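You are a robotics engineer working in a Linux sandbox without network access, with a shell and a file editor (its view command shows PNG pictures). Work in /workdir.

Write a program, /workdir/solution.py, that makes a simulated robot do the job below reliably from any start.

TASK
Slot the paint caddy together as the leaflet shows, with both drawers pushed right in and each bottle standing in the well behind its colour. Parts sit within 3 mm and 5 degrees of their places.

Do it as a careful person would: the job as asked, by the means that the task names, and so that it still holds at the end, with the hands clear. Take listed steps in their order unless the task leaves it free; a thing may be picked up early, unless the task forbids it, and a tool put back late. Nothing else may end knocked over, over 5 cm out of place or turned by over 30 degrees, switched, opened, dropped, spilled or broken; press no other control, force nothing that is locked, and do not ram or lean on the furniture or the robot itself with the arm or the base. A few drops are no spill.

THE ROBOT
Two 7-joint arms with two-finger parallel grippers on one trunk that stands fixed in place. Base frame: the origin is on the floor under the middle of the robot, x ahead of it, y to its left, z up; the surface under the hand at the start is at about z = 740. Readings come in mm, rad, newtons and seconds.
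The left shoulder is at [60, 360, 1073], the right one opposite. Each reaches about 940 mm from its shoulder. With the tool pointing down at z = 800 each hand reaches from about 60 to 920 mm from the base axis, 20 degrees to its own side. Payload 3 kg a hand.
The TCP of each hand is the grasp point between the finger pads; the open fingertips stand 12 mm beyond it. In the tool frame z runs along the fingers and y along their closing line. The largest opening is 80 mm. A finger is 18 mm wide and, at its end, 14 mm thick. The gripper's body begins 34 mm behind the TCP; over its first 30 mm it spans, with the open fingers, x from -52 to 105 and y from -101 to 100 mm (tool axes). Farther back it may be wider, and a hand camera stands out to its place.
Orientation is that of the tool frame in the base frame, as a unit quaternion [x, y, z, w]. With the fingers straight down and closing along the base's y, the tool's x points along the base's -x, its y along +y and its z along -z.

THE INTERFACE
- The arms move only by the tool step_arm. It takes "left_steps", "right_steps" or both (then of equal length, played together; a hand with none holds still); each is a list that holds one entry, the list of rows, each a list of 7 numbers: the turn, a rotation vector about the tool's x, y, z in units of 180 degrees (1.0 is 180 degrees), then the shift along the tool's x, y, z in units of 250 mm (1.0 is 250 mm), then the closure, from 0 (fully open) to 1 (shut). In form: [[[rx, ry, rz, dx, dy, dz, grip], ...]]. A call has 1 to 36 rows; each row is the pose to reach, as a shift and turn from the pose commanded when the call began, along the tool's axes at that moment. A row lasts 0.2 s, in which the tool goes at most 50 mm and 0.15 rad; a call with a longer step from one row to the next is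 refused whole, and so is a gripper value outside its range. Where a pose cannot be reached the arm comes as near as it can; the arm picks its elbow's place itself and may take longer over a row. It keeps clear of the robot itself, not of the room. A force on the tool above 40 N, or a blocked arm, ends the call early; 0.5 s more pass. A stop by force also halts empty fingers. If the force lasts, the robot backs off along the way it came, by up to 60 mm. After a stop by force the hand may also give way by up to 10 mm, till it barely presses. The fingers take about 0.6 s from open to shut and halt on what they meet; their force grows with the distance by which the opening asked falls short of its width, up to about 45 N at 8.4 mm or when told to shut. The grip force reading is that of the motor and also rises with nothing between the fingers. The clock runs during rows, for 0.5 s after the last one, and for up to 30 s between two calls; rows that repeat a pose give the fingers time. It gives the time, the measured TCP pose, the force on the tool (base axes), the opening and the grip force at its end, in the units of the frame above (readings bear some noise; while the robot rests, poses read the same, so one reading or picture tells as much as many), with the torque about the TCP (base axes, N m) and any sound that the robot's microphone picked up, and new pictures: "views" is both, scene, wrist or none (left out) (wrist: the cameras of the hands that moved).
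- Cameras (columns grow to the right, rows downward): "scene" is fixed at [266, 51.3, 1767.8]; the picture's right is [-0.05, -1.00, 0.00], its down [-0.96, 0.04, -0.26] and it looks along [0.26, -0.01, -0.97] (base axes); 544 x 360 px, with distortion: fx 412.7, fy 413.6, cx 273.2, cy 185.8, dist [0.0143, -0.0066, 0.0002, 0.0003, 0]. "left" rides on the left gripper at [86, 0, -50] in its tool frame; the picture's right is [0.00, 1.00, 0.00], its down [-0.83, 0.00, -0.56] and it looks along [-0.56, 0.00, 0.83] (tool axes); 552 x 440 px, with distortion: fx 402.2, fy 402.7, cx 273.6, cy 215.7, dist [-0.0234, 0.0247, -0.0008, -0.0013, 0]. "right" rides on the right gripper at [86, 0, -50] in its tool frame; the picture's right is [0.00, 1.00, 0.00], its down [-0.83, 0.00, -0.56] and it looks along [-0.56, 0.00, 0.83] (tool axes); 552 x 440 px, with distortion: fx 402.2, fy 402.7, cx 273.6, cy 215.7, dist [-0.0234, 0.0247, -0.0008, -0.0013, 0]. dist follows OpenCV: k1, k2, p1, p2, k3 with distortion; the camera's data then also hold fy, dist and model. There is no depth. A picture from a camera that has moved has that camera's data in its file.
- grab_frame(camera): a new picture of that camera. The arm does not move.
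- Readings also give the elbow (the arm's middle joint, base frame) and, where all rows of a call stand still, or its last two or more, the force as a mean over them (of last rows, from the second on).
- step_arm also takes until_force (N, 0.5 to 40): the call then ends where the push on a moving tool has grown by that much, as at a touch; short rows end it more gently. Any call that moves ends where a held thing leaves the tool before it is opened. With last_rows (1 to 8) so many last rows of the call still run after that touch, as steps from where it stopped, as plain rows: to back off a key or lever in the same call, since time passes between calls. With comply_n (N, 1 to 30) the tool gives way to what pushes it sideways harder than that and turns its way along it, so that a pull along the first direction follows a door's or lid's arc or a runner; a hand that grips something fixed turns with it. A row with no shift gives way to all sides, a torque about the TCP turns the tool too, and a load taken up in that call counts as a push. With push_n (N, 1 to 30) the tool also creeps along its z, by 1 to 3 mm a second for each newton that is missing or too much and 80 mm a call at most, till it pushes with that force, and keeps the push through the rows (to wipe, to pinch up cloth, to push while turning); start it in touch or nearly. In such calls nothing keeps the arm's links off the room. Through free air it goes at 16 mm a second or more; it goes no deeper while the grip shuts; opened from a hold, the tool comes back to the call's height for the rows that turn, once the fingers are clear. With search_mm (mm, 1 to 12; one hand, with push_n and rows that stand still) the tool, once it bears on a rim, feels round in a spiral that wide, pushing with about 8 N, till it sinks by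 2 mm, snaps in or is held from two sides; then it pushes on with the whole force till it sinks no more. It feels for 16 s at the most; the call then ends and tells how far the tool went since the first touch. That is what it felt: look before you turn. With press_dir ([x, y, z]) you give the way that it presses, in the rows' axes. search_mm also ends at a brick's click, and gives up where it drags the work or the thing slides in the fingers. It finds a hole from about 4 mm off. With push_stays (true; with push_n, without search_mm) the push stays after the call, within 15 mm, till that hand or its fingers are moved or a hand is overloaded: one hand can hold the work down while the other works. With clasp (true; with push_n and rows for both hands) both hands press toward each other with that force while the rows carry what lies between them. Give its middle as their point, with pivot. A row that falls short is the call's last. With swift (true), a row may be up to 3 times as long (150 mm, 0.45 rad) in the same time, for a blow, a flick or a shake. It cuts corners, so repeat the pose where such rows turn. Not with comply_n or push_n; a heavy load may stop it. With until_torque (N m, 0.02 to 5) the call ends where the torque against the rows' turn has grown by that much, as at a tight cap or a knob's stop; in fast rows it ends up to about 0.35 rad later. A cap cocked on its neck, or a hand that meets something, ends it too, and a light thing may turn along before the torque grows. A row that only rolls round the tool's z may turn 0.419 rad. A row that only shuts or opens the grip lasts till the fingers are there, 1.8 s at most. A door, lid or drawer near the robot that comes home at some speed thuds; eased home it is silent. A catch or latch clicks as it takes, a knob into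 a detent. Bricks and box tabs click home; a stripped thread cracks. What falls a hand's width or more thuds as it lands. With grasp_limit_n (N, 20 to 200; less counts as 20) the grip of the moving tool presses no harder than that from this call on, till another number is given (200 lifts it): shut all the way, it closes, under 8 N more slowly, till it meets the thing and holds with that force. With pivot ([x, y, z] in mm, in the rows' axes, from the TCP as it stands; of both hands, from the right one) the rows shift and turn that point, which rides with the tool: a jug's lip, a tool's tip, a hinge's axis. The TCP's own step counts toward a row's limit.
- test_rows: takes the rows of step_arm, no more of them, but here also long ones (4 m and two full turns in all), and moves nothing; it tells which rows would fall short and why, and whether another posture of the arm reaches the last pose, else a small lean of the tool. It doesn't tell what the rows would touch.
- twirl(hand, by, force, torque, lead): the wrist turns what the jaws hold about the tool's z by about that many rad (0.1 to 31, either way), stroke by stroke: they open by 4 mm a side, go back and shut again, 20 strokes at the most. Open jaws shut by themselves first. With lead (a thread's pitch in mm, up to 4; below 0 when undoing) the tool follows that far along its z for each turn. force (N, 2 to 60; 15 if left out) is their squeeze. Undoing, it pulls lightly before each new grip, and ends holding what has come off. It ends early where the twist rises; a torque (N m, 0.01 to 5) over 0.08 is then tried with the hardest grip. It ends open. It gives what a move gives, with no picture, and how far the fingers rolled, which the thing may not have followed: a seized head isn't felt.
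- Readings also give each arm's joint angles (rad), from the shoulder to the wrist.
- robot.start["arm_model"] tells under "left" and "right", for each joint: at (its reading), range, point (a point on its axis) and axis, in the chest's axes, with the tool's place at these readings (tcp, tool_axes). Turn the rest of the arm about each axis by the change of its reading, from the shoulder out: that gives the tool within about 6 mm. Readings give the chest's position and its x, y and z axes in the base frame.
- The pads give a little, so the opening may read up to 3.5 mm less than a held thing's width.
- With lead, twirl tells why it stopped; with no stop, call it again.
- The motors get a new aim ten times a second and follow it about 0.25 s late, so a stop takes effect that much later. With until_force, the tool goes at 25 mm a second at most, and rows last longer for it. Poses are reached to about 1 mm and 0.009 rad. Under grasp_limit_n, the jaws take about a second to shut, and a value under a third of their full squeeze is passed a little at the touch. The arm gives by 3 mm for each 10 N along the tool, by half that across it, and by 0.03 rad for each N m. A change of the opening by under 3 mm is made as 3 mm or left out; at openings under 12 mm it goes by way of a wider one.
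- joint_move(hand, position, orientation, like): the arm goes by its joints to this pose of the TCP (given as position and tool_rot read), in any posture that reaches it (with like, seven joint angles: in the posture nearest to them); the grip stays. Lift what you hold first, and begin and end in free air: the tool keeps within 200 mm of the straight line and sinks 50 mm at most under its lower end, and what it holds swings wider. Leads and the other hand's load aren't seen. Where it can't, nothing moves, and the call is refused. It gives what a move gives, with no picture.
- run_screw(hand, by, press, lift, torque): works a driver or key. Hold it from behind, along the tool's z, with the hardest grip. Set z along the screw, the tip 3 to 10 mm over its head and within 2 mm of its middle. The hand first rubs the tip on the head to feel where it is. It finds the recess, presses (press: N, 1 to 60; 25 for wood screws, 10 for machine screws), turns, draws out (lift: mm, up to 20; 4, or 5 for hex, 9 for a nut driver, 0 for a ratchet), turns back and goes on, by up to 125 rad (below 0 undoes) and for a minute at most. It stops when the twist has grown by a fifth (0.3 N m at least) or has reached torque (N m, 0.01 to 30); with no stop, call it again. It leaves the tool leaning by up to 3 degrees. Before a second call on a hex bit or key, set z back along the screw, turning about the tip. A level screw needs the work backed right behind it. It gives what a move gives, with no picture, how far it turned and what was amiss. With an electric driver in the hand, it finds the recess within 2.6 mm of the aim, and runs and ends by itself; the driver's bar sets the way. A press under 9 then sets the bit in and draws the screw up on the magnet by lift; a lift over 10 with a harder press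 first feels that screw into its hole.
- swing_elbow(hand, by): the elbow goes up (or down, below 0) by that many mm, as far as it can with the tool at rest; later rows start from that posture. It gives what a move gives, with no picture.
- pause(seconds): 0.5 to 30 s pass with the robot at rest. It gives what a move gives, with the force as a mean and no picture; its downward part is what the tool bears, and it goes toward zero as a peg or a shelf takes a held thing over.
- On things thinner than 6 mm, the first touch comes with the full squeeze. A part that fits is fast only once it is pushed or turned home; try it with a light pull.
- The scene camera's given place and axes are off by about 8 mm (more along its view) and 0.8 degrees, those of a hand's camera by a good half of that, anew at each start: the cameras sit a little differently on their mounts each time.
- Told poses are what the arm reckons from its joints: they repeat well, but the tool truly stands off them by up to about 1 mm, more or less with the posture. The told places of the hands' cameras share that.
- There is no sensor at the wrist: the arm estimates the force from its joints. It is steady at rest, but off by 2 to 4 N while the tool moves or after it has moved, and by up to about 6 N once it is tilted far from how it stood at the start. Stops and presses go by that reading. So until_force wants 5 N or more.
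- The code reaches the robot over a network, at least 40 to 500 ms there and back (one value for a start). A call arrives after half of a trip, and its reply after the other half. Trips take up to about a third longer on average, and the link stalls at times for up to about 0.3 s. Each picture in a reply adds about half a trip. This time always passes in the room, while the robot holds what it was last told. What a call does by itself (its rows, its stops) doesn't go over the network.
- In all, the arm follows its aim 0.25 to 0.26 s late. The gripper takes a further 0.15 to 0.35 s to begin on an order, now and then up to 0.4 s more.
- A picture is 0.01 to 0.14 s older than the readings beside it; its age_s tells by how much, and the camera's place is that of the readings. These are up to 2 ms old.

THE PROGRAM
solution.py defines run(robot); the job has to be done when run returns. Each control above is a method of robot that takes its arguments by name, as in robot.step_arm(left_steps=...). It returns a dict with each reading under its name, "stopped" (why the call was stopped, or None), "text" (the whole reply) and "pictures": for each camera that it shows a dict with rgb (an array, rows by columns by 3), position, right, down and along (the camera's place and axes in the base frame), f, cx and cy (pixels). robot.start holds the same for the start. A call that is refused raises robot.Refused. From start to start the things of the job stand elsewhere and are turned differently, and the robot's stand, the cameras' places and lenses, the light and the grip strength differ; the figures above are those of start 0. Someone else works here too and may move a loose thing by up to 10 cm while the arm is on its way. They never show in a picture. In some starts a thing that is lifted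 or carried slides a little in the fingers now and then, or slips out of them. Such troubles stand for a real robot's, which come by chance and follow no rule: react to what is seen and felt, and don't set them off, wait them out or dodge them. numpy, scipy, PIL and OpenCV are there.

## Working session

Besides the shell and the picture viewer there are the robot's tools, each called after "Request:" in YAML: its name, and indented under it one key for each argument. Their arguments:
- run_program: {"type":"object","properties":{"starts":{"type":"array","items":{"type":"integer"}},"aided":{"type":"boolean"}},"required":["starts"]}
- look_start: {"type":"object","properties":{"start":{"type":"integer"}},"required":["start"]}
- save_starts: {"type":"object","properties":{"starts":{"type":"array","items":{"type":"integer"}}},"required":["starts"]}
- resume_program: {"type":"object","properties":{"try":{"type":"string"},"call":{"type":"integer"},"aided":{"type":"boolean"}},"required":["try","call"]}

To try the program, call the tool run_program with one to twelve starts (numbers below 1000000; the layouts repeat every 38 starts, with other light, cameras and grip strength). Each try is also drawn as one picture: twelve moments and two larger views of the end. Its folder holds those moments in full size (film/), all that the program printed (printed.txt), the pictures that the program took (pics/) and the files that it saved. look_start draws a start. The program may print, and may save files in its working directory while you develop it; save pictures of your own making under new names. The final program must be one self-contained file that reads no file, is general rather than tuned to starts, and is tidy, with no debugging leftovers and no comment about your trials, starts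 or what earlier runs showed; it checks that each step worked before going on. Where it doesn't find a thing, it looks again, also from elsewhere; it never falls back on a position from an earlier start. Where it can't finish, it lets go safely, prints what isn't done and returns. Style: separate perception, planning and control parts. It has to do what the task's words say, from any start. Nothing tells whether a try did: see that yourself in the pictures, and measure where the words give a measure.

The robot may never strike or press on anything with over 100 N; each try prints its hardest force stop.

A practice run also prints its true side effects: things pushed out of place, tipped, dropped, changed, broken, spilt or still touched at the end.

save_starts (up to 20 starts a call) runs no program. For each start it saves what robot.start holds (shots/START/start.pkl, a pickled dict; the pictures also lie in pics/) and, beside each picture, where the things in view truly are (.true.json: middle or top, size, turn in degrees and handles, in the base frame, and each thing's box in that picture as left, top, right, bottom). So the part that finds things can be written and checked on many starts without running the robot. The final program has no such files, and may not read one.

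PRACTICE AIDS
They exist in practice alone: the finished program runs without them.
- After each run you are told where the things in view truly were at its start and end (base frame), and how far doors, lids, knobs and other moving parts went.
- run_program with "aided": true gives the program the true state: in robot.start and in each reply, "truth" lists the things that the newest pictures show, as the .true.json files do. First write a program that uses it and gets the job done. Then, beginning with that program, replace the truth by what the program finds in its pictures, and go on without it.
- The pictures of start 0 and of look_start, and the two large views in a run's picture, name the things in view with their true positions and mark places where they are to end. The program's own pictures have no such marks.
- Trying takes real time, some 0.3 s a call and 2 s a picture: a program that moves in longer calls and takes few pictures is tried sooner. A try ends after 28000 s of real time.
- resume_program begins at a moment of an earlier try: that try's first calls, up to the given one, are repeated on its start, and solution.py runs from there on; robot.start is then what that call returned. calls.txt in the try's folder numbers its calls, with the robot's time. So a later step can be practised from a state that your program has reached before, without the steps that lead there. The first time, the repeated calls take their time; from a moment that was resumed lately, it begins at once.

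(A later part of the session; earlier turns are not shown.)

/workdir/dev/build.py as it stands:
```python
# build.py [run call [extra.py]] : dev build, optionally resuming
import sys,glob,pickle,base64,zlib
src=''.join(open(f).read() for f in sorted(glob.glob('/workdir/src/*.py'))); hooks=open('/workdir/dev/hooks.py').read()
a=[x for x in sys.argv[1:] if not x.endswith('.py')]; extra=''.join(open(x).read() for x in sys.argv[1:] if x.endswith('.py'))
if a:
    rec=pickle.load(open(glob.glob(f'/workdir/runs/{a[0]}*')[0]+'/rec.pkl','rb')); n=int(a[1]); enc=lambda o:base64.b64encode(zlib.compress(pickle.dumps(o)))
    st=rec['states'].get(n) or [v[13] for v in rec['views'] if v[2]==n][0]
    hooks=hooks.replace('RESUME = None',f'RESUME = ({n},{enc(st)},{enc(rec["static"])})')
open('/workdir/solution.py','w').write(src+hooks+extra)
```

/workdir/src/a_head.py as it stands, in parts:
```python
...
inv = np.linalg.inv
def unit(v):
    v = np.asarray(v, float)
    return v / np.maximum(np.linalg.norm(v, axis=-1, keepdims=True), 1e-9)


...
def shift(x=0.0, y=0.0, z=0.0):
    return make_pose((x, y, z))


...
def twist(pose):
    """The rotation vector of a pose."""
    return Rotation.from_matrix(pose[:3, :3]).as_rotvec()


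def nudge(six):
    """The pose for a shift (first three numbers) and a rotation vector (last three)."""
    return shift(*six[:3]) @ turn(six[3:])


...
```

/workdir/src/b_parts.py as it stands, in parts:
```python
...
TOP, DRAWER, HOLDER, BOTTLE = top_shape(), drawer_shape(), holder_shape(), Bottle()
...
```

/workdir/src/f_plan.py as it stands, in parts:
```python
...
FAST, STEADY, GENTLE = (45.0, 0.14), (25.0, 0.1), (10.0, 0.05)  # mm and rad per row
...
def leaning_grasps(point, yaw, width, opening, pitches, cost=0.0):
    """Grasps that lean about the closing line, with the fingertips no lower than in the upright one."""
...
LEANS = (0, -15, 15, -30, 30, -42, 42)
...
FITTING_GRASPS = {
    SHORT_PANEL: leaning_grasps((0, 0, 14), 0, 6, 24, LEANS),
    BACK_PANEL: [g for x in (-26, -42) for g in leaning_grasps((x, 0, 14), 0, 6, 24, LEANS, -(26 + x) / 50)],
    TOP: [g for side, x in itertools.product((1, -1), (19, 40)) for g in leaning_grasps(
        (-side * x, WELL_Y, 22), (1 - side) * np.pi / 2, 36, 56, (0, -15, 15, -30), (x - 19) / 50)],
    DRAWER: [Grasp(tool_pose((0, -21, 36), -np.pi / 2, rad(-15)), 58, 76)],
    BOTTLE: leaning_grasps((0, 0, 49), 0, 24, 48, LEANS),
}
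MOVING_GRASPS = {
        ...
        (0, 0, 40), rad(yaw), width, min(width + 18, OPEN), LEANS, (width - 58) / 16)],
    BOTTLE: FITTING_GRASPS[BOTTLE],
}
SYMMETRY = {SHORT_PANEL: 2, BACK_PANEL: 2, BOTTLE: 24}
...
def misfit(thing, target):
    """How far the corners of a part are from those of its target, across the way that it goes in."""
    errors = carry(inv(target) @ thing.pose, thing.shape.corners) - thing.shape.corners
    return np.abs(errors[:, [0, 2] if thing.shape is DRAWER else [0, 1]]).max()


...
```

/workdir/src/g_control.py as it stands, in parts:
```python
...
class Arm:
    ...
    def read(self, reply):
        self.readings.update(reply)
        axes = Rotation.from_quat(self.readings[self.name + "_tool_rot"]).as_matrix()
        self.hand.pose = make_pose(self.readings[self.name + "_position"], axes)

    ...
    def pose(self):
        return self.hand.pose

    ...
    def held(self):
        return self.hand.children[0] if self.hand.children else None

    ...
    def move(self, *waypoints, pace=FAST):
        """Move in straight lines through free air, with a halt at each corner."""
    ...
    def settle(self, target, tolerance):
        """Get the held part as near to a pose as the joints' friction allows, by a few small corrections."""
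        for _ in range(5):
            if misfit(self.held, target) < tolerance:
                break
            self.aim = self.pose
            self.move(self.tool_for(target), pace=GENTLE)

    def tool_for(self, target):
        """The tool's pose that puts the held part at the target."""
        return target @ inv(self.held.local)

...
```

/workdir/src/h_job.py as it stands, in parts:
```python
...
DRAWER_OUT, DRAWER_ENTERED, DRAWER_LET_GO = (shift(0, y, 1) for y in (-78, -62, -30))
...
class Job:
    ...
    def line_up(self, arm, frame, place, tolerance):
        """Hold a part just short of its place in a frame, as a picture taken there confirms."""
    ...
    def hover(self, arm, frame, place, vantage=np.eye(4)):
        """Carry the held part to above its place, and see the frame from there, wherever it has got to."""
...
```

```bash
cd /workdir; cat src/h_job.py
```

```text
# ======================================================================================
# The job
# ======================================================================================

SHORT_PANEL_PLACES = [shift(x, SLOT_Y, PANEL_LEVEL) @ turn(Z * np.pi / 2) for x in SLOT_X]
BACK_PANEL_PLACE, TOP_PLACE = shift(0, BACK_SLOT_Y, PANEL_LEVEL), shift(z=TOP_LEVEL)
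DRAWER_PLACES = [shift(x, DRAWER_Y, BASE_HEIGHT) for x in DRAWER_X]
BOTTLE_PLACES = [shift(x, WELL_Y, TOP_LEVEL + PLATE) for x in WELL_X]
# From a drawer's place: just before its opening, just inside it, and as far in as the fingers can bring it.
DRAWER_OUT, DRAWER_ENTERED, DRAWER_LET_GO = (shift(0, y, 1) for y in (-78, -62, -30))
SURVEY = {"right": ((370, -320, -20), (620, -320, -15), (620, -50, -15)),
          "left": ((370, 240, -20), (620, 240, -15), (370, -30, -20))}
IN_ITS_PLACE = looseness((3, 3, 3), (2, 2, 2))
ATTEMPTS = 5


class Job:
    """The steps of the assembly, each with its checks, and what is done when one of them fails."""

    def __init__(self, robot):
        readings = dict(robot.start)
        self.arms = [Arm(robot, name, readings) for name in ("right", "left")]
        self.first_views = [arm.view_of(robot.start) for arm in self.arms]
        self.world = World()
        self.kept_free = []
        self.taken_from = None
        self.sited = False
        self.holder_play = 36.0  # how far the holder may still be shifted

    # ----- moving and looking -----

    def travel(self, arm, pose):
        """Take a hand to a pose, with the other one out of the way."""
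        for other in self.arms:
            if other is not arm:
                self.withdraw(other)
        self.go(arm, pose)

    def go(self, arm, pose):
        up, *across, down = plan_travel(arm.reach, arm.aim, pose, arm.boxes(), self.world.obstacles())
        arm.move(up, *across, down, pace=STEADY if arm.held else FAST)

    def withdraw(self, arm):
        if gap(arm.pose, arm.rest)[0] > 10:
            self.go(arm, arm.rest)

    def above(self, arm, pose):
        """The pose, raised till the hand and its load are well clear of what stands there."""
        return raised(pose, arm.boxes(), max(TRAVEL_LEVEL, self.world.skyline(pose[:3, 3])) + 15)

    def lift(self, arm):
        arm.move(self.above(arm, arm.aim), pace=STEADY)

    def look(self, arm):
        """Take a picture and bring the held part and all else in it up to date. Returns the things seen."""
        view = arm.look()
        if arm.held:
            self.world.track(view, arm.held, in_the_fingers(arm.pose))
        return view, self.world.observe(view)

    def view_point(self, point, distance, heading, pitch=rad(-15)):
        """Go to look at a point with the hand that suits; heading gives the wanted yaw for an arm."""
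        arms = [arm for arm in self.arms if arm.held] or self.arms
        plans = [plan_view(arm, self.world, point, distance, heading(arm), pitch) for arm in arms]
        best = np.argmin([cost + (gap(arm.pose, arm.rest)[0] < 10) * 0.5 for arm, (_, cost) in zip(arms, plans)])
        if np.isinf(plans[best][1]):
            raise Setback("there is no place to look from")
        if not arms[best].held:
            arms[best].set_opening(OPEN)
        self.travel(arms[best], plans[best][0])
        return self.look(arms[best])

    def survey(self, offset=0.0):
        """Look over the whole table from above. Returns the views."""
        views = []
        for arm in self.arms:
            arm.set_opening(OPEN)
            for x, y, pitch in SURVEY[arm.name]:
                pose = tool_pose((x + 70, y + offset, TABLE + 325), 0.0, rad(pitch))
                self.travel(arm, pose)
                views.append(arm.look())
        return views

    def get_bearings(self):
        """Find all parts, learn how the cameras sit on the hands and map the free table."""
        world = self.world
        views = self.survey() + self.first_views
        detect_leaflet(views, world.leaflet)
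        world.discover(views, [thing for thing in world.missing if thing.shape is not BOTTLE])
        for arm in self.arms[::-1]:
            own = [view for view in views if view.mount is arm.mount]
            wooden = [thing.pose[:3, 3] for thing in world.standing()] or [np.array([600, 0, TABLE])]
            point = min(wooden, key=lambda p: np.linalg.norm(p[:2] - (560, 100 * arm.reach.side)))
            for yaw, pitch in ((80, -10), (0, -25), (-40, 10), (-100, -10)):
                heading = arm.reach.azimuth(point) + arm.reach.side * rad(yaw)
                pose, cost = plan_view(arm, world, point, 300, heading, rad(pitch))
                if np.isfinite(cost):
                    self.travel(arm, pose)
                    own.append(arm.look())
                    views.append(own[-1])
            world.calibrate(own)
        world.discover(views[::-1], list(world.missing))
        world.map_mat(views)

    def find_missing(self):
        """Look for what is not where it was: first round there, from several sides, then all over the table."""
        world = self.world
        for thing, (distance, yaw) in itertools.product(list(world.missing), ((330, 0), (400, 70), (400, -70))):
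            point = np.r_[thing.pose[:2, 3], TABLE]
            if thing in world.missing and point[:2].any():
                view, _ = self.view_point(point, distance, lambda arm: arm.reach.azimuth(point) + rad(yaw))
                world.discover([view], [thing])
        for offset in (50, -50):
            if world.missing and not any(arm.held for arm in self.arms):
                views = self.survey(offset)
                for view in views:
                    world.observe(view)
                world.discover(views, list(world.missing))

    def need(self, *things):
        for thing in things:
            if thing.root() in self.world.missing:
                raise Setback(f"the {thing.root().name} is not to be seen")

    # ----- handling -----

    def grip(self, arm, thing, grasp):
        """Close the fingers on a part, after a look from above it and another one from round it."""
        root, planned, boxes = thing.root(), thing.pose, hand_boxes(grasp.opening)
        arm.set_opening(grasp.opening)
        self.travel(arm, self.above(arm, planned @ grasp.pose))
        if root not in self.look(arm)[1]:
            self.world.lose(root)
        target, obstacles = thing.pose @ grasp.pose, self.world.obstacles(thing)
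        if root in self.world.missing or gap(planned, thing.pose)[0] > 10:
            raise Setback(f"the {thing.name} has been moved")
        if separation(target[None], boxes, obstacles).min() < 0:
            raise Setback(f"something is in the way of the {thing.name}")
        arm.move(raised(target, boxes), pace=STEADY)
        if not arm.feel(target, 12):
            raise Setback(f"the fingers met something on the way to the {thing.name}")
        self.look(arm)
        if root in self.world.missing or gap(target, thing.pose @ grasp.pose)[0] > 5:
            raise Setback(f"the {thing.name} has been moved")
        arm.set_opening(0)
        if not grasp.width - 4 < arm.opening < grasp.width + 2.5:
            raise Setback(f"the fingers did not close on the {thing.name}")

    def pick(self, thing, plan):
        thing.pose = plan.source
        self.grip(plan.arm, thing, plan.grasp)
        self.taken_from = (thing.parent, thing.local)
        plan.arm.take(thing, plan.grasp)
        plan.arm.move(shift(z=12) @ plan.arm.aim, pace=GENTLE)
        self.lift(plan.arm)

    def line_up(self, arm, frame, place, tolerance):
        """Hold a part just short of its place in a frame, as a picture taken there confirms."""
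        for _ in range(4):
            target = frame.pose @ place
            arm.move(arm.tool_for(target), pace=GENTLE)
            arm.settle(target, tolerance)
            self.look(arm)
            self.need(frame)
            if misfit(arm.held, frame.pose @ place) < tolerance + 0.3:
                return
        arm.settle(frame.pose @ place, tolerance)

    def hover(self, arm, frame, place, vantage=np.eye(4)):
        """Carry the held part to above its place, and see the frame from there, wherever it has got to."""
        for _ in range(3):
            planned = frame.pose
            self.travel(arm, self.above(arm, arm.tool_for(frame.pose @ vantage @ place)))
            if frame.root() not in self.look(arm)[1]:
                self.world.lose(frame.root())
                self.find_missing()
                self.need(frame)
            target = arm.tool_for(frame.pose @ place)
            if hand_costs(arm, self.world, target[None], arm.grasp.opening, self.world.obstacles())[0] >= BLOCKED + 4:
                break
            if gap(planned, frame.pose)[0] < 10:
                return
        raise Setback(f"the way to the place of the {arm.held.name} is not free")

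    def slot_in(self, arm, frame, place):
        """Lower the held part into its slots or its well, and let go once it is down."""
        thing = arm.held
        depth = BLOCK - PLATE if thing.shape is BOTTLE else TAB
        self.hover(arm, frame, place)
        for attempt in range(4):
            self.line_up(arm, frame, shift(z=depth + 5) @ place, 0.6)
            goal = frame.pose @ place
            arm.feel(shift(z=goal[2, 3] - thing.pose[2, 3] - 0.5) @ arm.aim)
            if thing.pose[2, 3] - goal[2, 3] < 2.5:
                arm.let_go()
                thing.seat(frame, place)
                self.lift(arm)
                return self.confirm(self.look(arm)[0], thing)
            arm.move(shift(z=6) @ arm.aim, pace=GENTLE)
        raise Setback(f"the {thing.name} does not go in")

    def confirm(self, view, thing):
        """Go on counting a part as seated only if this view, or else one from another side, shows it in its place."""
        place, frame = thing.local, thing.parent
        for side in (90, 50, 130, None):
            there = self.world.track(view, thing, IN_ITS_PLACE)
            (distance, angle), found = gap(thing.local, place), thing.local
            thing.local = place
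            if there and distance < 2.2 and angle < rad(4):
                return
            if side is not None:
                view, _ = self.view_point(thing.pose[:3, 3], 230, lambda _: yaw_of(frame.pose) + rad(side))
        thing.local = found
        self.world.lose(thing)
        raise Setback(f"the {thing.name} is not in its place")

    def set_down(self, arm, goal):
        """Stand the held part on the table."""
        thing = arm.held
        self.travel(arm, self.above(arm, arm.tool_for(goal)))
        self.look(arm)
        arm.move(arm.tool_for(shift(z=12) @ goal), pace=GENTLE)
        arm.feel(arm.tool_for(shift(z=-1) @ goal))
        arm.let_go()
        self.lift(arm)
        if thing not in self.look(arm)[1]:
            self.world.lose(thing)

    def clear_way(self, boxes_at, ignoring, depth=0):
        """Park the first loose part that is in the way of these boxes at these poses. Returns whether one was."""
        world = self.world
        in_way = [t for boxes, poses in boxes_at for t in blockers(world, np.array(poses), boxes, world.obstacles(*ignoring))]
        in_way = [thing for thing in in_way if world.is_loose(thing)]
        if in_way:
            keep_out = [marker(pose, boxes) for boxes, poses in boxes_at for pose in poses]
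            self.park(in_way[0], plan_parking(self.arms, world, in_way[0], keep_out + self.kept_free), depth + 1)
        return bool(in_way)

    def is_blocked(self, thing, plan, depth=0):
        if plan.arm is None or depth > 3:
            raise Setback(f"there is no way to take the {thing.name}")
        poses = [plan.source @ plan.grasp.pose, plan.goal @ plan.grasp.pose]
        return self.clear_way([(hand_boxes(plan.grasp.opening), poses)], [thing], depth)

    def park(self, thing, plan, depth=0):
        if not self.is_blocked(thing, plan, depth):
            self.pick(thing, plan)
            self.set_down(plan.arm, plan.goal)

    def draw_nearer(self, things, onward):
        """Drag one of the things to where the next step becomes possible, or clear the way for that."""
        world = self.world
        limits = [self.holder_play if thing is world.holder else 100 for thing in things]
        plans = [plan_drag(self.arms, world, thing, [d for d in (18, 35, 55, 75, 100) if d <= limit], onward)
                 for thing, limit in zip(things, limits)]
        thing, drag = min(zip(things, plans), key=lambda pair: pair[1].cost)
        if drag.arm is None:
            raise Setback(f"the {things[0].name} is out of reach")
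        arm, boxes, planned = drag.arm, hand_boxes(drag.opening), thing.pose
        shifts = [shift(*drag.way[:3, 3] * share) for share in (0, 0.3, 0.65, 1)]
        if self.clear_way([(boxes, shifts @ drag.start), (thing.shape.boxes, shifts[1:] @ planned)], thing.family()):
            return
        arm.set_opening(drag.opening)
        self.travel(arm, self.above(arm, drag.start))
        self.look(arm)
        if thing in world.missing or gap(planned, thing.pose)[0] > 10:
            raise Setback(f"the {thing.name} has been moved")
        start = thing.pose @ inv(planned) @ drag.start
        if not arm.feel(start, 10):
            raise Setback(f"the fingers met something on the way behind the {thing.name}")
        distance = np.linalg.norm(drag.way[:3, 3])
        arm.feel(shift(*drag.way[:3, 3] * (1 + 5 / distance)) @ start, 20)
        thing.pose = drag.way @ thing.pose
        self.holder_play -= distance * (thing is world.holder)
        arm.move(shift(*-6 * unit(drag.way[:3, 3])) @ arm.aim, pace=GENTLE)
        self.lift(arm)
        if thing not in self.look(arm)[1]:
            world.lose(thing)

    def fetch(self, things, places, costs=0.0):
        """Pick up one of the things in a way that suits one of the places. Returns the arm and that place."""
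        world = self.world

        def direct(thing):
            goals = world.base.pose @ np.array(places)
            return plan_transfers(self.arms, world, thing, [thing.pose], goals, FITTING_GRASPS[thing.shape], costs)[0]

        def by_stages(thing):
            if thing.shape not in MOVING_GRASPS:
                return Transfer(np.inf)
            return plan_parking(self.arms, world, thing, self.kept_free, world.base.pose @ np.array(places))

        for _ in range(10):
            self.find_missing()
            known = [thing for thing in things if thing.root() not in world.missing]
            self.need(world.base, *(known or things))
            thing, plan = min(((thing, direct(thing)) for thing in known), key=lambda pair: pair[1].cost)
            staged = by_stages(thing) if plan.cost > 5 else Transfer(np.inf)
            if staged.cost + 2 < plan.cost:
                self.park(thing, staged)
            elif plan.arm is None:
                self.draw_nearer([thing.root(), world.base], lambda: min(direct(thing).cost, by_stages(thing).cost + 4))
            elif not self.is_blocked(thing, plan):
                place = inv(world.base.pose) @ plan.goal
                self.pick(thing, plan)
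                return plan.arm, place
        raise Setback(f"the way to the {things[0].name} does not get free")

    # ----- the leaflet's steps -----

    def unfitted(self, things):
        return [thing for thing in things if thing.parent is not self.world.base]

    def empty(self, places):
        taken = [thing.local for thing in self.world.base.children]
        return [place for place in places if all(gap(place, pose)[0] > 10 for pose in taken)]

    def fit_part(self, things, places, costs=0.0):
        arm, place = self.fetch(self.unfitted(things), places, costs)
        self.slot_in(arm, self.world.base, place)

    def fit_short_panel(self):
        places = self.empty(SHORT_PANEL_PLACES)
        self.fit_part(self.world.panels[:3], places, [abs(place[0, 3]) / 130 for place in places])

    def site_base(self):
        """Slide the base, by the panel that stands in it, to where both hands can work on it from the front."""
        world, base = self.world, self.world.base
        for _ in range(10):
            self.find_missing()
            self.need(base)
            handle = base.children[0]
            slide = plan_slide(self.arms, world, handle)
            site = base.pose if slide.arm is None else slide.path[-1]
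            self.kept_free = [marker(site, WORK_SPACE.boxes)]
            if slide.arm is None:
                self.sited = True
                return
            hands = slide.path @ handle.local @ slide.grasp.pose
            swept = [(BASE.boxes + [[-4], [4]], slide.path[2:]), (hand_boxes(slide.grasp.opening), hands)]
            if not self.clear_way(swept + [(WORK_SPACE.boxes, [site])], base.family()):
                arm = slide.arm
                self.grip(arm, handle, slide.grasp)
                hold = inv(slide.path[0]) @ shift(z=0.7) @ arm.aim
                rows = [pose for leg in zip(slide.path, slide.path[1:]) for pose in arm.reach.line(*(leg @ hold), (15, 0.1))]
                grip = inv(base.pose) @ arm.pose
                arm.follow(rows)
                base.pose = arm.pose @ inv(grip)
                arm.set_opening(slide.grasp.opening)
                self.lift(arm)
                if base not in self.look(arm)[1]:
                    world.lose(base)

    def enter_drawer(self):
        """Carry a drawer to an empty opening and slide it in as far as the fingers can go with it."""
        base, places = self.world.base, self.empty(DRAWER_PLACES)
        arm, place = self.fetch(self.unfitted(self.world.drawers), [place @ DRAWER_OUT for place in places])
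        drawer, place = arm.held, place @ inv(DRAWER_OUT)
        self.hover(arm, base, place @ DRAWER_OUT, vantage=shift(0, 25, 110))
        arm.move(arm.tool_for(base.pose @ shift(0, -8, 110) @ place @ DRAWER_OUT),
                 arm.tool_for(base.pose @ shift(0, -8, 0) @ place @ DRAWER_OUT), pace=STEADY)
        for _ in range(4):
            self.line_up(arm, base, place @ DRAWER_OUT, 0.45)
            before, start = base.pose, arm.aim
            hold = inv(DRAWER_OUT) @ inv(before @ place) @ start
            went = arm.feel(before @ place @ DRAWER_ENTERED @ hold)
            self.look(arm)
            if went and gap(before, base.pose)[0] < 2 and arm.feel(before @ place @ DRAWER_LET_GO @ hold):
                arm.let_go()
                drawer.seat(base, place @ DRAWER_LET_GO @ shift(z=-1))
                arm.move(before @ shift(y=-8) @ inv(before) @ arm.aim, pace=GENTLE)
                return self.lift(arm)
            arm.move(start, pace=GENTLE)
        raise Setback("the drawer does not go in")

    def push_drawer(self, drawer):
        """Push a drawer home with the shut fingers, and see from the front that it is."""
        world, base = self.world, self.world.base
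        place = min(DRAWER_PLACES, key=lambda p: gap(p, drawer.local)[0])
        stroke = np.array([pushing_pose(place[0, 3], y) for y in (DRAWER_Y - 33 - 42, DRAWER_Y - 33 + 3)])
        self.need(base)
        while self.clear_way([(hand_boxes(0), base.pose @ stroke)], base.family()):
            self.find_missing()
        arm = min(self.arms, key=lambda a: a.reach.strain(base.pose @ stroke).max() + 2 * (gap(a.pose, a.rest)[0] < 10))
        arm.set_opening(0)
        self.travel(arm, raised(base.pose @ stroke[0], arm.boxes(), TRAVEL_LEVEL + 50))
        self.look(arm)
        self.need(base)
        start, end = base.pose @ stroke
        arm.move(raised(start, arm.boxes()), pace=STEADY)
        if arm.feel(start, 12):
            arm.feel(end, 12)
            arm.move(start, pace=GENTLE)
        self.lift(arm)
        drawer.local = place
        self.check_drawer(self.view_front(), drawer)

    def view_front(self):
        base = self.world.base
        view, seen = self.view_point(carry(base.pose, (0, -30, 45)), 230, lambda _: yaw_of(base.pose) + np.pi / 2, rad(5))
        if base not in seen:
            self.world.lose(base)
            self.need(base)
        return view

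    def check_drawer(self, view, drawer):
        front = drawer_front(view, self.world.base, drawer.local[0, 3])
        if front is None or front < DRAWER_Y - 33 - 2.7:
            drawer.local = drawer.local @ shift(y=-20)
            raise Setback("the drawer is not right in")

    def fit_drawer(self):
        sticking_out = [d for d in self.world.drawers if d.parent is self.world.base and d.local[1, 3] < DRAWER_Y - 1]
        if not sticking_out:
            self.enter_drawer()
            return self.fit_drawer()
        self.push_drawer(sticking_out[0])

    def fit_bottle(self, bottle):
        for _ in range(3):
            if self.world.well_colours() is None:
                self.view_front()
        colours = self.world.well_colours()
        if colours is None:
            raise Setback("the colours before the wells are not clear")
        self.fit_part([bottle], [BOTTLE_PLACES[colours.index(bottle.colour)]])

    # ----- the whole -----

    def recover(self):
        """After a setback: put back what is still held, open the hands and raise them."""
        for arm in self.arms:
            if arm.held and not arm.has_hold():
                thing = arm.held
                self.world.lose(thing)
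                thing.pose = make_pose(np.r_[thing.pose[:2, 3], TABLE])
            if arm.held:
                self.lift(arm)
                frame, place = self.taken_from
                self.set_down(arm, place) if frame is None else self.slot_in(arm, frame, place)
            if arm.opening < arm.asked_opening - 1 or arm.asked_opening == 0:
                arm.set_opening(arm.opening + 16)
            self.lift(arm)

    def steps_left(self):
        """The steps that are still to do, in the leaflet's order, each with its name."""
        world = self.world
        short, back, top = world.panels[:3], world.panels[3:], [world.top]
        steps = [("first short panel", len(self.unfitted(short)) < 3, self.fit_short_panel),
                 ("placing of the base", self.sited, self.site_base),
                 ("second short panel", len(self.unfitted(short)) < 2, self.fit_short_panel),
                 ("third short panel", not self.unfitted(short), self.fit_short_panel),
                 ("back panel", not self.unfitted(back), partial(self.fit_part, back, [BACK_PANEL_PLACE])),
                 ("top", not self.unfitted(top), partial(self.fit_part, top, [TOP_PLACE]))]
        drawers_in = sum(drawer.parent is world.base and drawer.local[1, 3] > DRAWER_Y - 1 for drawer in world.drawers)
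        steps += [(name, drawers_in > k, self.fit_drawer) for k, name in enumerate(("first drawer", "second drawer"))]
        steps += [(b.name, b.parent is world.base, partial(self.fit_bottle, b)) for b in world.bottles[::-1]]
        return [(name, step) for name, done, step in steps if not done]

    def run(self):
        self.get_bearings()
        tries = Counter()
        while left := self.steps_left():
            name, step = left[0]
            tries[name] += 1
            if tries[name] > ATTEMPTS:
                print("Not done:", ", ".join(name for name, _ in left))
                break
            try:
                if tries[name] > 1:
                    self.recover()
                step()
            except Setback as setback:
                print(f"{name}: {setback}")
        for arm in self.arms:
            self.withdraw(arm)


def run(robot):
    Job(robot).run()
```

```bash
cd /workdir; cat dev/tools.py; cat dev/lg.sh dev/ov.py; cat dev/fake.py; ls runs | tail -20
```

```text
import glob,pickle,json,sys,os,time
exec(''.join(open(f).read() for f in sorted(glob.glob('/workdir/src/*.py'))))
np.set_printoptions(precision=2,suppress=True,linewidth=160)
def toolpose(r,h): return make_pose(r[h+'_position'],Rotation.from_quat(r[h+'_tool_rot']).as_matrix())
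def old_views(run,mounts):
    out=[]
    for p in pickle.load(open(f'/workdir/runs/{run}/shots.pkl','rb')):
        h=p['hand']; v=View(p,mounts[h],toolpose(p['reading'],h),p['reading'][h+'_grip_width']); v.hand=h; v.tag=p['tag']; out.append(v)
    return out
def true_things(lst):
    out=[]
    for t in lst:
        n=t['name']; c=t['centre']; y=rad(t['yaw'])
        for key,sh,z in (('caddy base',BASE,740),('caddy top',TOP,740),('drawer',DRAWER,740),('holder',HOLDER,740),('wash',BOTTLE,740),('short',SHORT_PANEL,778),('back panel',BACK_PANEL,778)):
            if key in n: out.append(Thing(n,sh,flat_pose(c[0],c[1],y,z)))
    return out
def overlay(view,things,scene=None,k=2,crop=None):
    im=cv2.resize(view.rgb.astype(np.uint8)[...,::-1],None,fx=k,fy=k,interpolation=cv2.INTER_CUBIC)
    for t in things:
        P,N,f,w,lit=find_edges(view,t,scene or things,1.0)
        if not len(P): continue
        for u,ff,ww,l in zip(view.project(P),f,w,lit):
            col=(0,0,255) if ww<.1 or abs(ff)>1.2 else (0,255,0) if l else (255,255,0)
            cv2.circle(im,tuple(np.round(((u+.5)*k-.5)*16).astype(int)),16,col,-1,cv2.LINE_AA,4)
    return im[::-1,::-1]
def show(ims,name='a',cols=2):
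    ims=list(ims)
    while len(ims)%cols: ims.append(0*ims[0])
    cv2.imwrite(f'/workdir/tmp/{name}.png',np.vstack([np.hstack(ims[i:i+cols]) for i in range(0,len(ims),cols)]))
def desc(t): return '%s %s yaw %.2f tilt %s'%(t.name,t.pose[:3,3],np.degrees(yaw_of(t.pose)),np.degrees(t.pose[:2,2]))

def load_views(run,mounts=None):
    mounts=mounts or {'left':Mount(),'right':Mount()}; out=[]
    for rec in pickle.load(open(f'/workdir/runs/{run}/views.pkl','rb')):
        h,tag,rgb,told,tool,opening,focal,centre,dist=rec[:9]
        if rgb.ndim==1: rgb=cv2.imdecode(rgb,1)
        v=View.__new__(View); v.rgb=rgb.astype(np.float32); v.told,v.tool,v.opening,v.focal,v.centre,v.distortion=told,tool,opening,focal,centre,dist
        v.mount=mounts[h]; v.error=np.zeros(6); v.memo={}; v.hand=h; v.tag=tag; v.extra=rec[9:]; out.append(v)
    return out
def start_truth(i):
    tt={}
    for c in ('scene','left','right'):
        for t in json.load(open(f'/workdir/shots/{i%38}/pics/000_{c}.true.json'))['things']: tt[t['name'],tuple(t['centre'])]=t
    return list(tt.values())
class FakeArm:
    def __init__(s,name,st):
        s.name=name; s.reach=Reach(st['arm_model'][name],make_pose(st['chest position']))
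ST0=pickle.load(open('/workdir/shots/0/start.pkl','rb'))
def true_world(i):
    tt=start_truth(i); w=World(); T=true_things(tt); w.missing=[]
    by=lambda sh:[t for t in T if t.shape is sh]
    ok=len(by(HOLDER))==1 and len(by(BASE))==1 and len(by(TOP))==1 and len(by(DRAWER))==2 and len(by(BOTTLE))==3
    for mine,sh in (([w.holder],HOLDER),([w.base],BASE),([w.top],TOP),(w.drawers,DRAWER)):
        for k,m in enumerate(mine):
            if k<len(by(sh)): m.pose=by(sh)[k].pose
            else: w.missing.append(m)
    for b in w.bottles:
        c=[t for t in by(BOTTLE) if b.colour in t.name]
        if c: b.pose=c[0].pose
        else: w.missing.append(b)
    dx,dy=DXY[i%38]
    lx,lyaw=LEAF[i%38]; w.leaflet.pose=leaflet_pose(lx,10+dy,lyaw); w.leaflet.shape=leaflet_shape((-240,240))
    w.bare=(FLOOR_PLAN[...,0]>max(250+dx,280))&(FLOOR_PLAN[...,0]<lx)&(FLOOR_PLAN[...,1]>-500+dy)&(FLOOR_PLAN[...,1]<390+dy)
    return w,ok
DXY={}
for i in range(38):
    for t in start_truth(i):
        for n,c in (('clamp bar',(680,475)),('pink mould half',(580,510)),('model barrel',(475,-615)),('figurine',(565,-605)),('model altar',(655,-610)),('sealed casting stone tub',(950,355))):
            if t['name']==n: DXY[i]=(t['centre'][0]-c[0],t['centre'][1]-c[1])
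    DXY.setdefault(i,(50,0))

if os.path.exists('/workdir/tmp/leaf.pkl'): LEAF,DXY=pickle.load(open('/workdir/tmp/leaf.pkl','rb'))
def draw(w,title='',k=.5):
    im=np.full((400,560,3),255,np.uint8); px=lambda P:np.c_[280-P[:,1]*k,(1100-P[:,0])*k].round().astype(np.int32)
    im[tuple(px(FLOOR_PLAN[w.bare]).T[::-1].clip(0,[[399],[559]]))]=200
    for s in (1,-1): cv2.circle(im,tuple(px(np.array([[60,360*s,0]]))[0].tolist()),int(800*k),(255,150,0),1)
    for t in w.scene()+[w.leaflet]:
        col={'red':(0,0,255),'green':(0,160,0),'blue':(255,0,0)}.get(t.colour,(0,0,0))
        for b in t.shape.boxes[:1] if t.shape in (BOTTLE,) else t.shape.boxes:
            P=carry(t.pose,corners([b])); P=P[P[:,2]<900] if t is w.leaflet else P
            cv2.polylines(im,[cv2.convexHull(px(P))],True,col,1)
        if t.shape in (BASE,TOP,DRAWER): cv2.circle(im,tuple(px(carry(t.pose,[[0,-38,0]]))[0].tolist()),3,(255,0,255),-1)
    cv2.putText(im,title,(5,20),0,.6,(0,0,0)); return im[30:370,60:500] if not title else cv2.putText(im[30:370,60:500].copy(),title,(5,20),0,.6,(0,0,0))

import functools
@functools.cache
def rec_of(run):
    run=sorted(glob.glob(f'/workdir/runs/{run}*'))[-1]; return run,pickle.load(open(run+'/rec.pkl','rb'))
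def rec_view(run,n,after=True):
    """view at call n, and the world (before or after the look)"""
    path,rec=rec_of(run); r=[v for v in rec['views'] if v[2]==n][0]
    h,tag,_,told,tool,opening,focal,centre,dist,err,cast,s0,s1,st=r
    v=View.__new__(View); pics=[f for f in sorted(glob.glob(f'{path}/pics/*.png'),key=lambda f:int(os.path.basename(f).split('_')[0])) if 'scene' not in f and not os.path.basename(f).startswith('000')]; pics=pics[len(pics)-len(rec['views']):]
    f=pics[[x[2] for x in rec['views']].index(n)]; assert h in f; v.rgb=cv2.imread(f)[...,::-1].astype(np.float32)
    v.told,v.tool,v.opening,v.focal,v.centre,v.distortion=told,tool,opening,focal,centre,dist
    v.mount=Mount(); v.mount.error=err; v.mount.cast=cast; v.error=np.zeros(6); v.memo={}; v.hand=h; v.tag=tag
    w=World(); hands=[Thing('right hand',None),Thing('left hand',None)]; allp=w.parts+hands
    for t,(p,loc,ch) in zip(allp,st['parts']): t.parent=None if p is None else allp[p]; t.children=[allp[c] for c in ch]; t.local=loc
    w.missing=[allp[k] for k in st['missing']]; w.bare=np.unpackbits(st['bare'])[:w.bare.size].reshape(w.bare.shape).astype(bool)
    w.leaflet.pose=st['leaf'][0]; w.leaflet.shape=leaflet_shape(tuple(st['leaf'][1])); w.dot_votes=st['votes']
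    if after and s1:
        for k,p in sorted(s1,key=lambda kp:w.parts[kp[0]].parent is not None): w.parts[k].pose=p
        w.missing=[t for k,t in enumerate(w.parts) if t.parent is None and k not in dict(s1)]
    return v,w
#!/bin/bash
# lg.sh run [regex] : short log
grep -E "${2:-LOOK|CONFIRM|SETBACK|====|feel|FRONT|Error}" /workdir/runs/$1*/log.txt | sed -E 's/fit_short_panel>|fit_part>|fetch>|fit_drawer>|fit_bottle>| cpu0\.[0-9]|panel //g; s/stopped in row ([0-9]+).*/STOP\1/; s/  +/ /g' | cut -c1-${3:-200}
# ov.py run call [call...] : overlays into tmp/a.png
exec(open('/workdir/dev/tools.py').read())
ns=sys.argv[2:]; k=2 if len(ns)<=1 else 1.4 if len(ns)<=2 else 1; ims=[]
for n in ns:
    v,w=rec_view(sys.argv[1],abs(int(n)),int(n)>0); im=overlay(v,w.scene(),k=k).copy(); cv2.putText(im,v.tag,(4,14),0,.45,(0,255,255)); ims.append(im)
show(ims,cols=min(len(ims),2 if len(ims)<5 else 3))
# offline kinematic stand-in: perfect perception, checks paths for collisions and reach
exec(open('/workdir/dev/tools.py').read())
def play(i,verbose=False,edit=None):
    w,ok=true_world(i); log=[]; worst=[]
    if edit: edit(w)
    class R: start=ST0
    Arm.view_of=lambda s,r:None
    job=Job(R); job.world=w; w.dot_votes=np.eye(3)*3; job.get_bearings=lambda:None
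    rows=[0]
    def follow(a,poses,**o):
        if not len(poses): return True
        P=np.array(poses); rows[0]+=len(P)+3
        if np.isinf(a.reach.strain(P)).any():
            st=a.reach.posture(P); log.append(f'!reach({st[0].min():.2f},{st[0].max():.3f},{np.degrees(abs(st[1]).max()):.0f})')
        if a.asked_opening>0 or not near(a): a.readings[a.name+'_grip_width']=a.asked_opening if not a.held else a.opening
        else: a.readings[a.name+'_grip_width']=near(a)
        obs=w.obstacles()
        if a.opening>0 and a.asked_opening==0 and not a.held: obs=[t for t in obs if t.root() is not w.base and gap(t.pose,a.pose)[0]>70]
        if a.asked_opening==0 and not a.held and len(P)>5 and a.opening>0: obs=w.obstacles(*w.base.family())
        if a.opening==0: obs=[t for t in obs if t.shape is not DRAWER or t.parent is None]
        S=separation(P,hand_boxes(a.opening),obs).min(0)
        if a.held:
            ob2=[t for t in obs if t.root() not in (w.base,w.holder)]
            S=np.r_[S,separation(P@a.held.local,a.held.shape.boxes,ob2).min(0)]; obs=obs+ob2
        if S.min()<0 and sys._getframe(1).f_code.co_name!='site_base' and not (sys._getframe(2).f_code.co_name=='draw_nearer' and o.get('until_force')==20): log.append(f'!hit({obs[S.argmin()].name},{S.min():.0f})')
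        a.hand.pose=a.aim=P[-1]; return True
    def near(a):
        if a.held: return a.grasp.width
        return getattr(a,'want',0)
    Arm.follow=follow; Arm.look=lambda a:None
    World.observe=lambda s,v:s.standing(); World.track=lambda *a,**k:True
    g0=job.grip
    def grip(arm,thing,grasp):
        arm.want=grasp.width; g0(arm,thing,grasp); arm.want=0
        log.append(f'{thing.name[:2]}:{arm.name[0]}{round(np.degrees(np.arccos(np.clip(-grasp.pose[2,2],-1,1)))) or ""}')
    job.grip=grip
    d0=job.draw_nearer
    def dn(th,on):
        b=[t.pose for t in th]; d0(th,on); log.extend(f'DRAG-{t.name[:6]}{gap(p,t.pose)[0]:.0f}' for t,p in zip(th,b) if gap(p,t.pose)[0]>1)
    job.draw_nearer=dn
    s0=job.set_down
    def sd(arm,goal): log[-1]+='P'; s0(arm,goal)
    job.set_down=sd
    globals()['drawer_front']=lambda *a:-36
    globals()['print']=lambda *a:log.append('<'+' '.join(map(str,a))+'>')
    t0=time.time(); job.run(); del globals()['print']
    out=[]; [out.append(l) for l in log if not out or l!=out[-1] or l[0] not in '!<']
    print(i,'(%d,%d,%d)'%(*w.base.pose[:2,3],np.degrees(yaw_of(w.base.pose))),' '.join(out),'%.0fs %ds'%(time.time()-t0,rows[0]*.2))
    return w
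if __name__=='__main__':
    for i in map(int,sys.argv[1:]) if sys.argv[1:] else range(38): play(i)
008_start0
009_start0
009_start6
009_start9
010_start6
011_start0
012_start0
013_start0
014_start0
015_start0
016_start0
017_start1
017_start2
017_start3
017_start4
018_start0
018_start10
018_start5
018_start7
018_start8
```

```bash
cd /workdir; python - <<'E'
import re
def sub(f,a,b,n=1):
    s=open(f).read(); assert s.count(a)>=1,(f,a); open(f,'w').write(s.replace(a,b) if n==0 else s.replace(a,b,n))
f='src/f_plan.py'
sub(f,"    BOTTLE: leaning_grasps((0, 0, 49), 0, 24, 48, LEANS),\n}","    BOTTLE: leaning_grasps((0, 0, 49), 0, 24, 48, (0, -15, 15)) + leaning_grasps((0, 0, 49), 0, 24, 48, (-30, 30), 1.0),\n}")
sub(f,"    BOTTLE: FITTING_GRASPS[BOTTLE],\n","    BOTTLE: leaning_grasps((0, 0, 49), 0, 24, 48, LEANS),\n")
f='src/g_control.py'
sub(f,"""        for _ in range(5):
            if misfit(self.held, target) < tolerance:
                break
            self.aim = self.pose
            self.move(self.tool_for(target), pace=GENTLE)
""","""        for _ in range(5):
            if misfit(self.held, target) < tolerance:
                break
            error = inv(self.pose) @ self.tool_for(target)
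            self.move(self.aim @ nudge(0.6 * np.r_[error[:3, 3], twist(error)]), pace=GENTLE)
""")
f='src/h_job.py'
sub(f,"""    def line_up(self, arm, frame, place, tolerance):
        \"\"\"Hold a part just short of its place in a frame, as a picture taken there confirms.\"\"\"
""","""    def line_up(self, arm, frame, place):
        \"\"\"Hold a part just short of its place in a frame, as a picture taken there confirms.\"\"\"
        tolerance = PLAY[arm.held.shape.kind]
""")
sub(f,"self.line_up(arm, frame, shift(z=depth + 5) @ place, 0.6)","self.line_up(arm, frame, shift(z=depth + 5) @ place)")
sub(f,"self.line_up(arm, base, place @ DRAWER_OUT, 0.45)","self.line_up(arm, base, place @ DRAWER_OUT)")
sub(f,"ATTEMPTS = 5\n","PLAY = {\"panel\": 0.8, \"top\": 0.7, \"bottle\": 0.9, \"drawer\": 0.5}  # how well a part must be lined up\nATTEMPTS = 5\n")
sub(f,"""        self.hover(arm, frame, place)
        for attempt in range(4):""","""        # The top hides what is under it, so it is first held a little beyond the frame.
        beyond = unit((place @ inv(thing.local))[:3, 0] * (-1, -1, 0)) * 55 * (thing.shape is TOP)
        self.hover(arm, frame, place, vantage=shift(*beyond))
        for _ in range(4):""")
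sub(f,"if thing.pose[2, 3] - goal[2, 3] < 2.5:","if thing.pose[2, 3] - goal[2, 3] < depth / 2:")
E
grep -n "def line_up" -A14 src/h_job.py; python dev/build.py
```

```text
160:    def line_up(self, arm, frame, place):
161-        """Hold a part just short of its place in a frame, as a picture taken there confirms."""
162-        tolerance = PLAY[arm.held.shape.kind]
163-        for _ in range(4):
164-            target = frame.pose @ place
165-            arm.move(arm.tool_for(target), pace=GENTLE)
166-            arm.settle(target, tolerance)
167-            self.look(arm)
168-            self.need(frame)
169-            if misfit(arm.held, frame.pose @ place) < tolerance + 0.3:
170-                return
171-        arm.settle(frame.pose @ place, tolerance)
172-
173-    def hover(self, arm, frame, place, vantage=np.eye(4)):
174-        """Carry the held part to above its place, and see the frame from there, wherever it has got to."""
```

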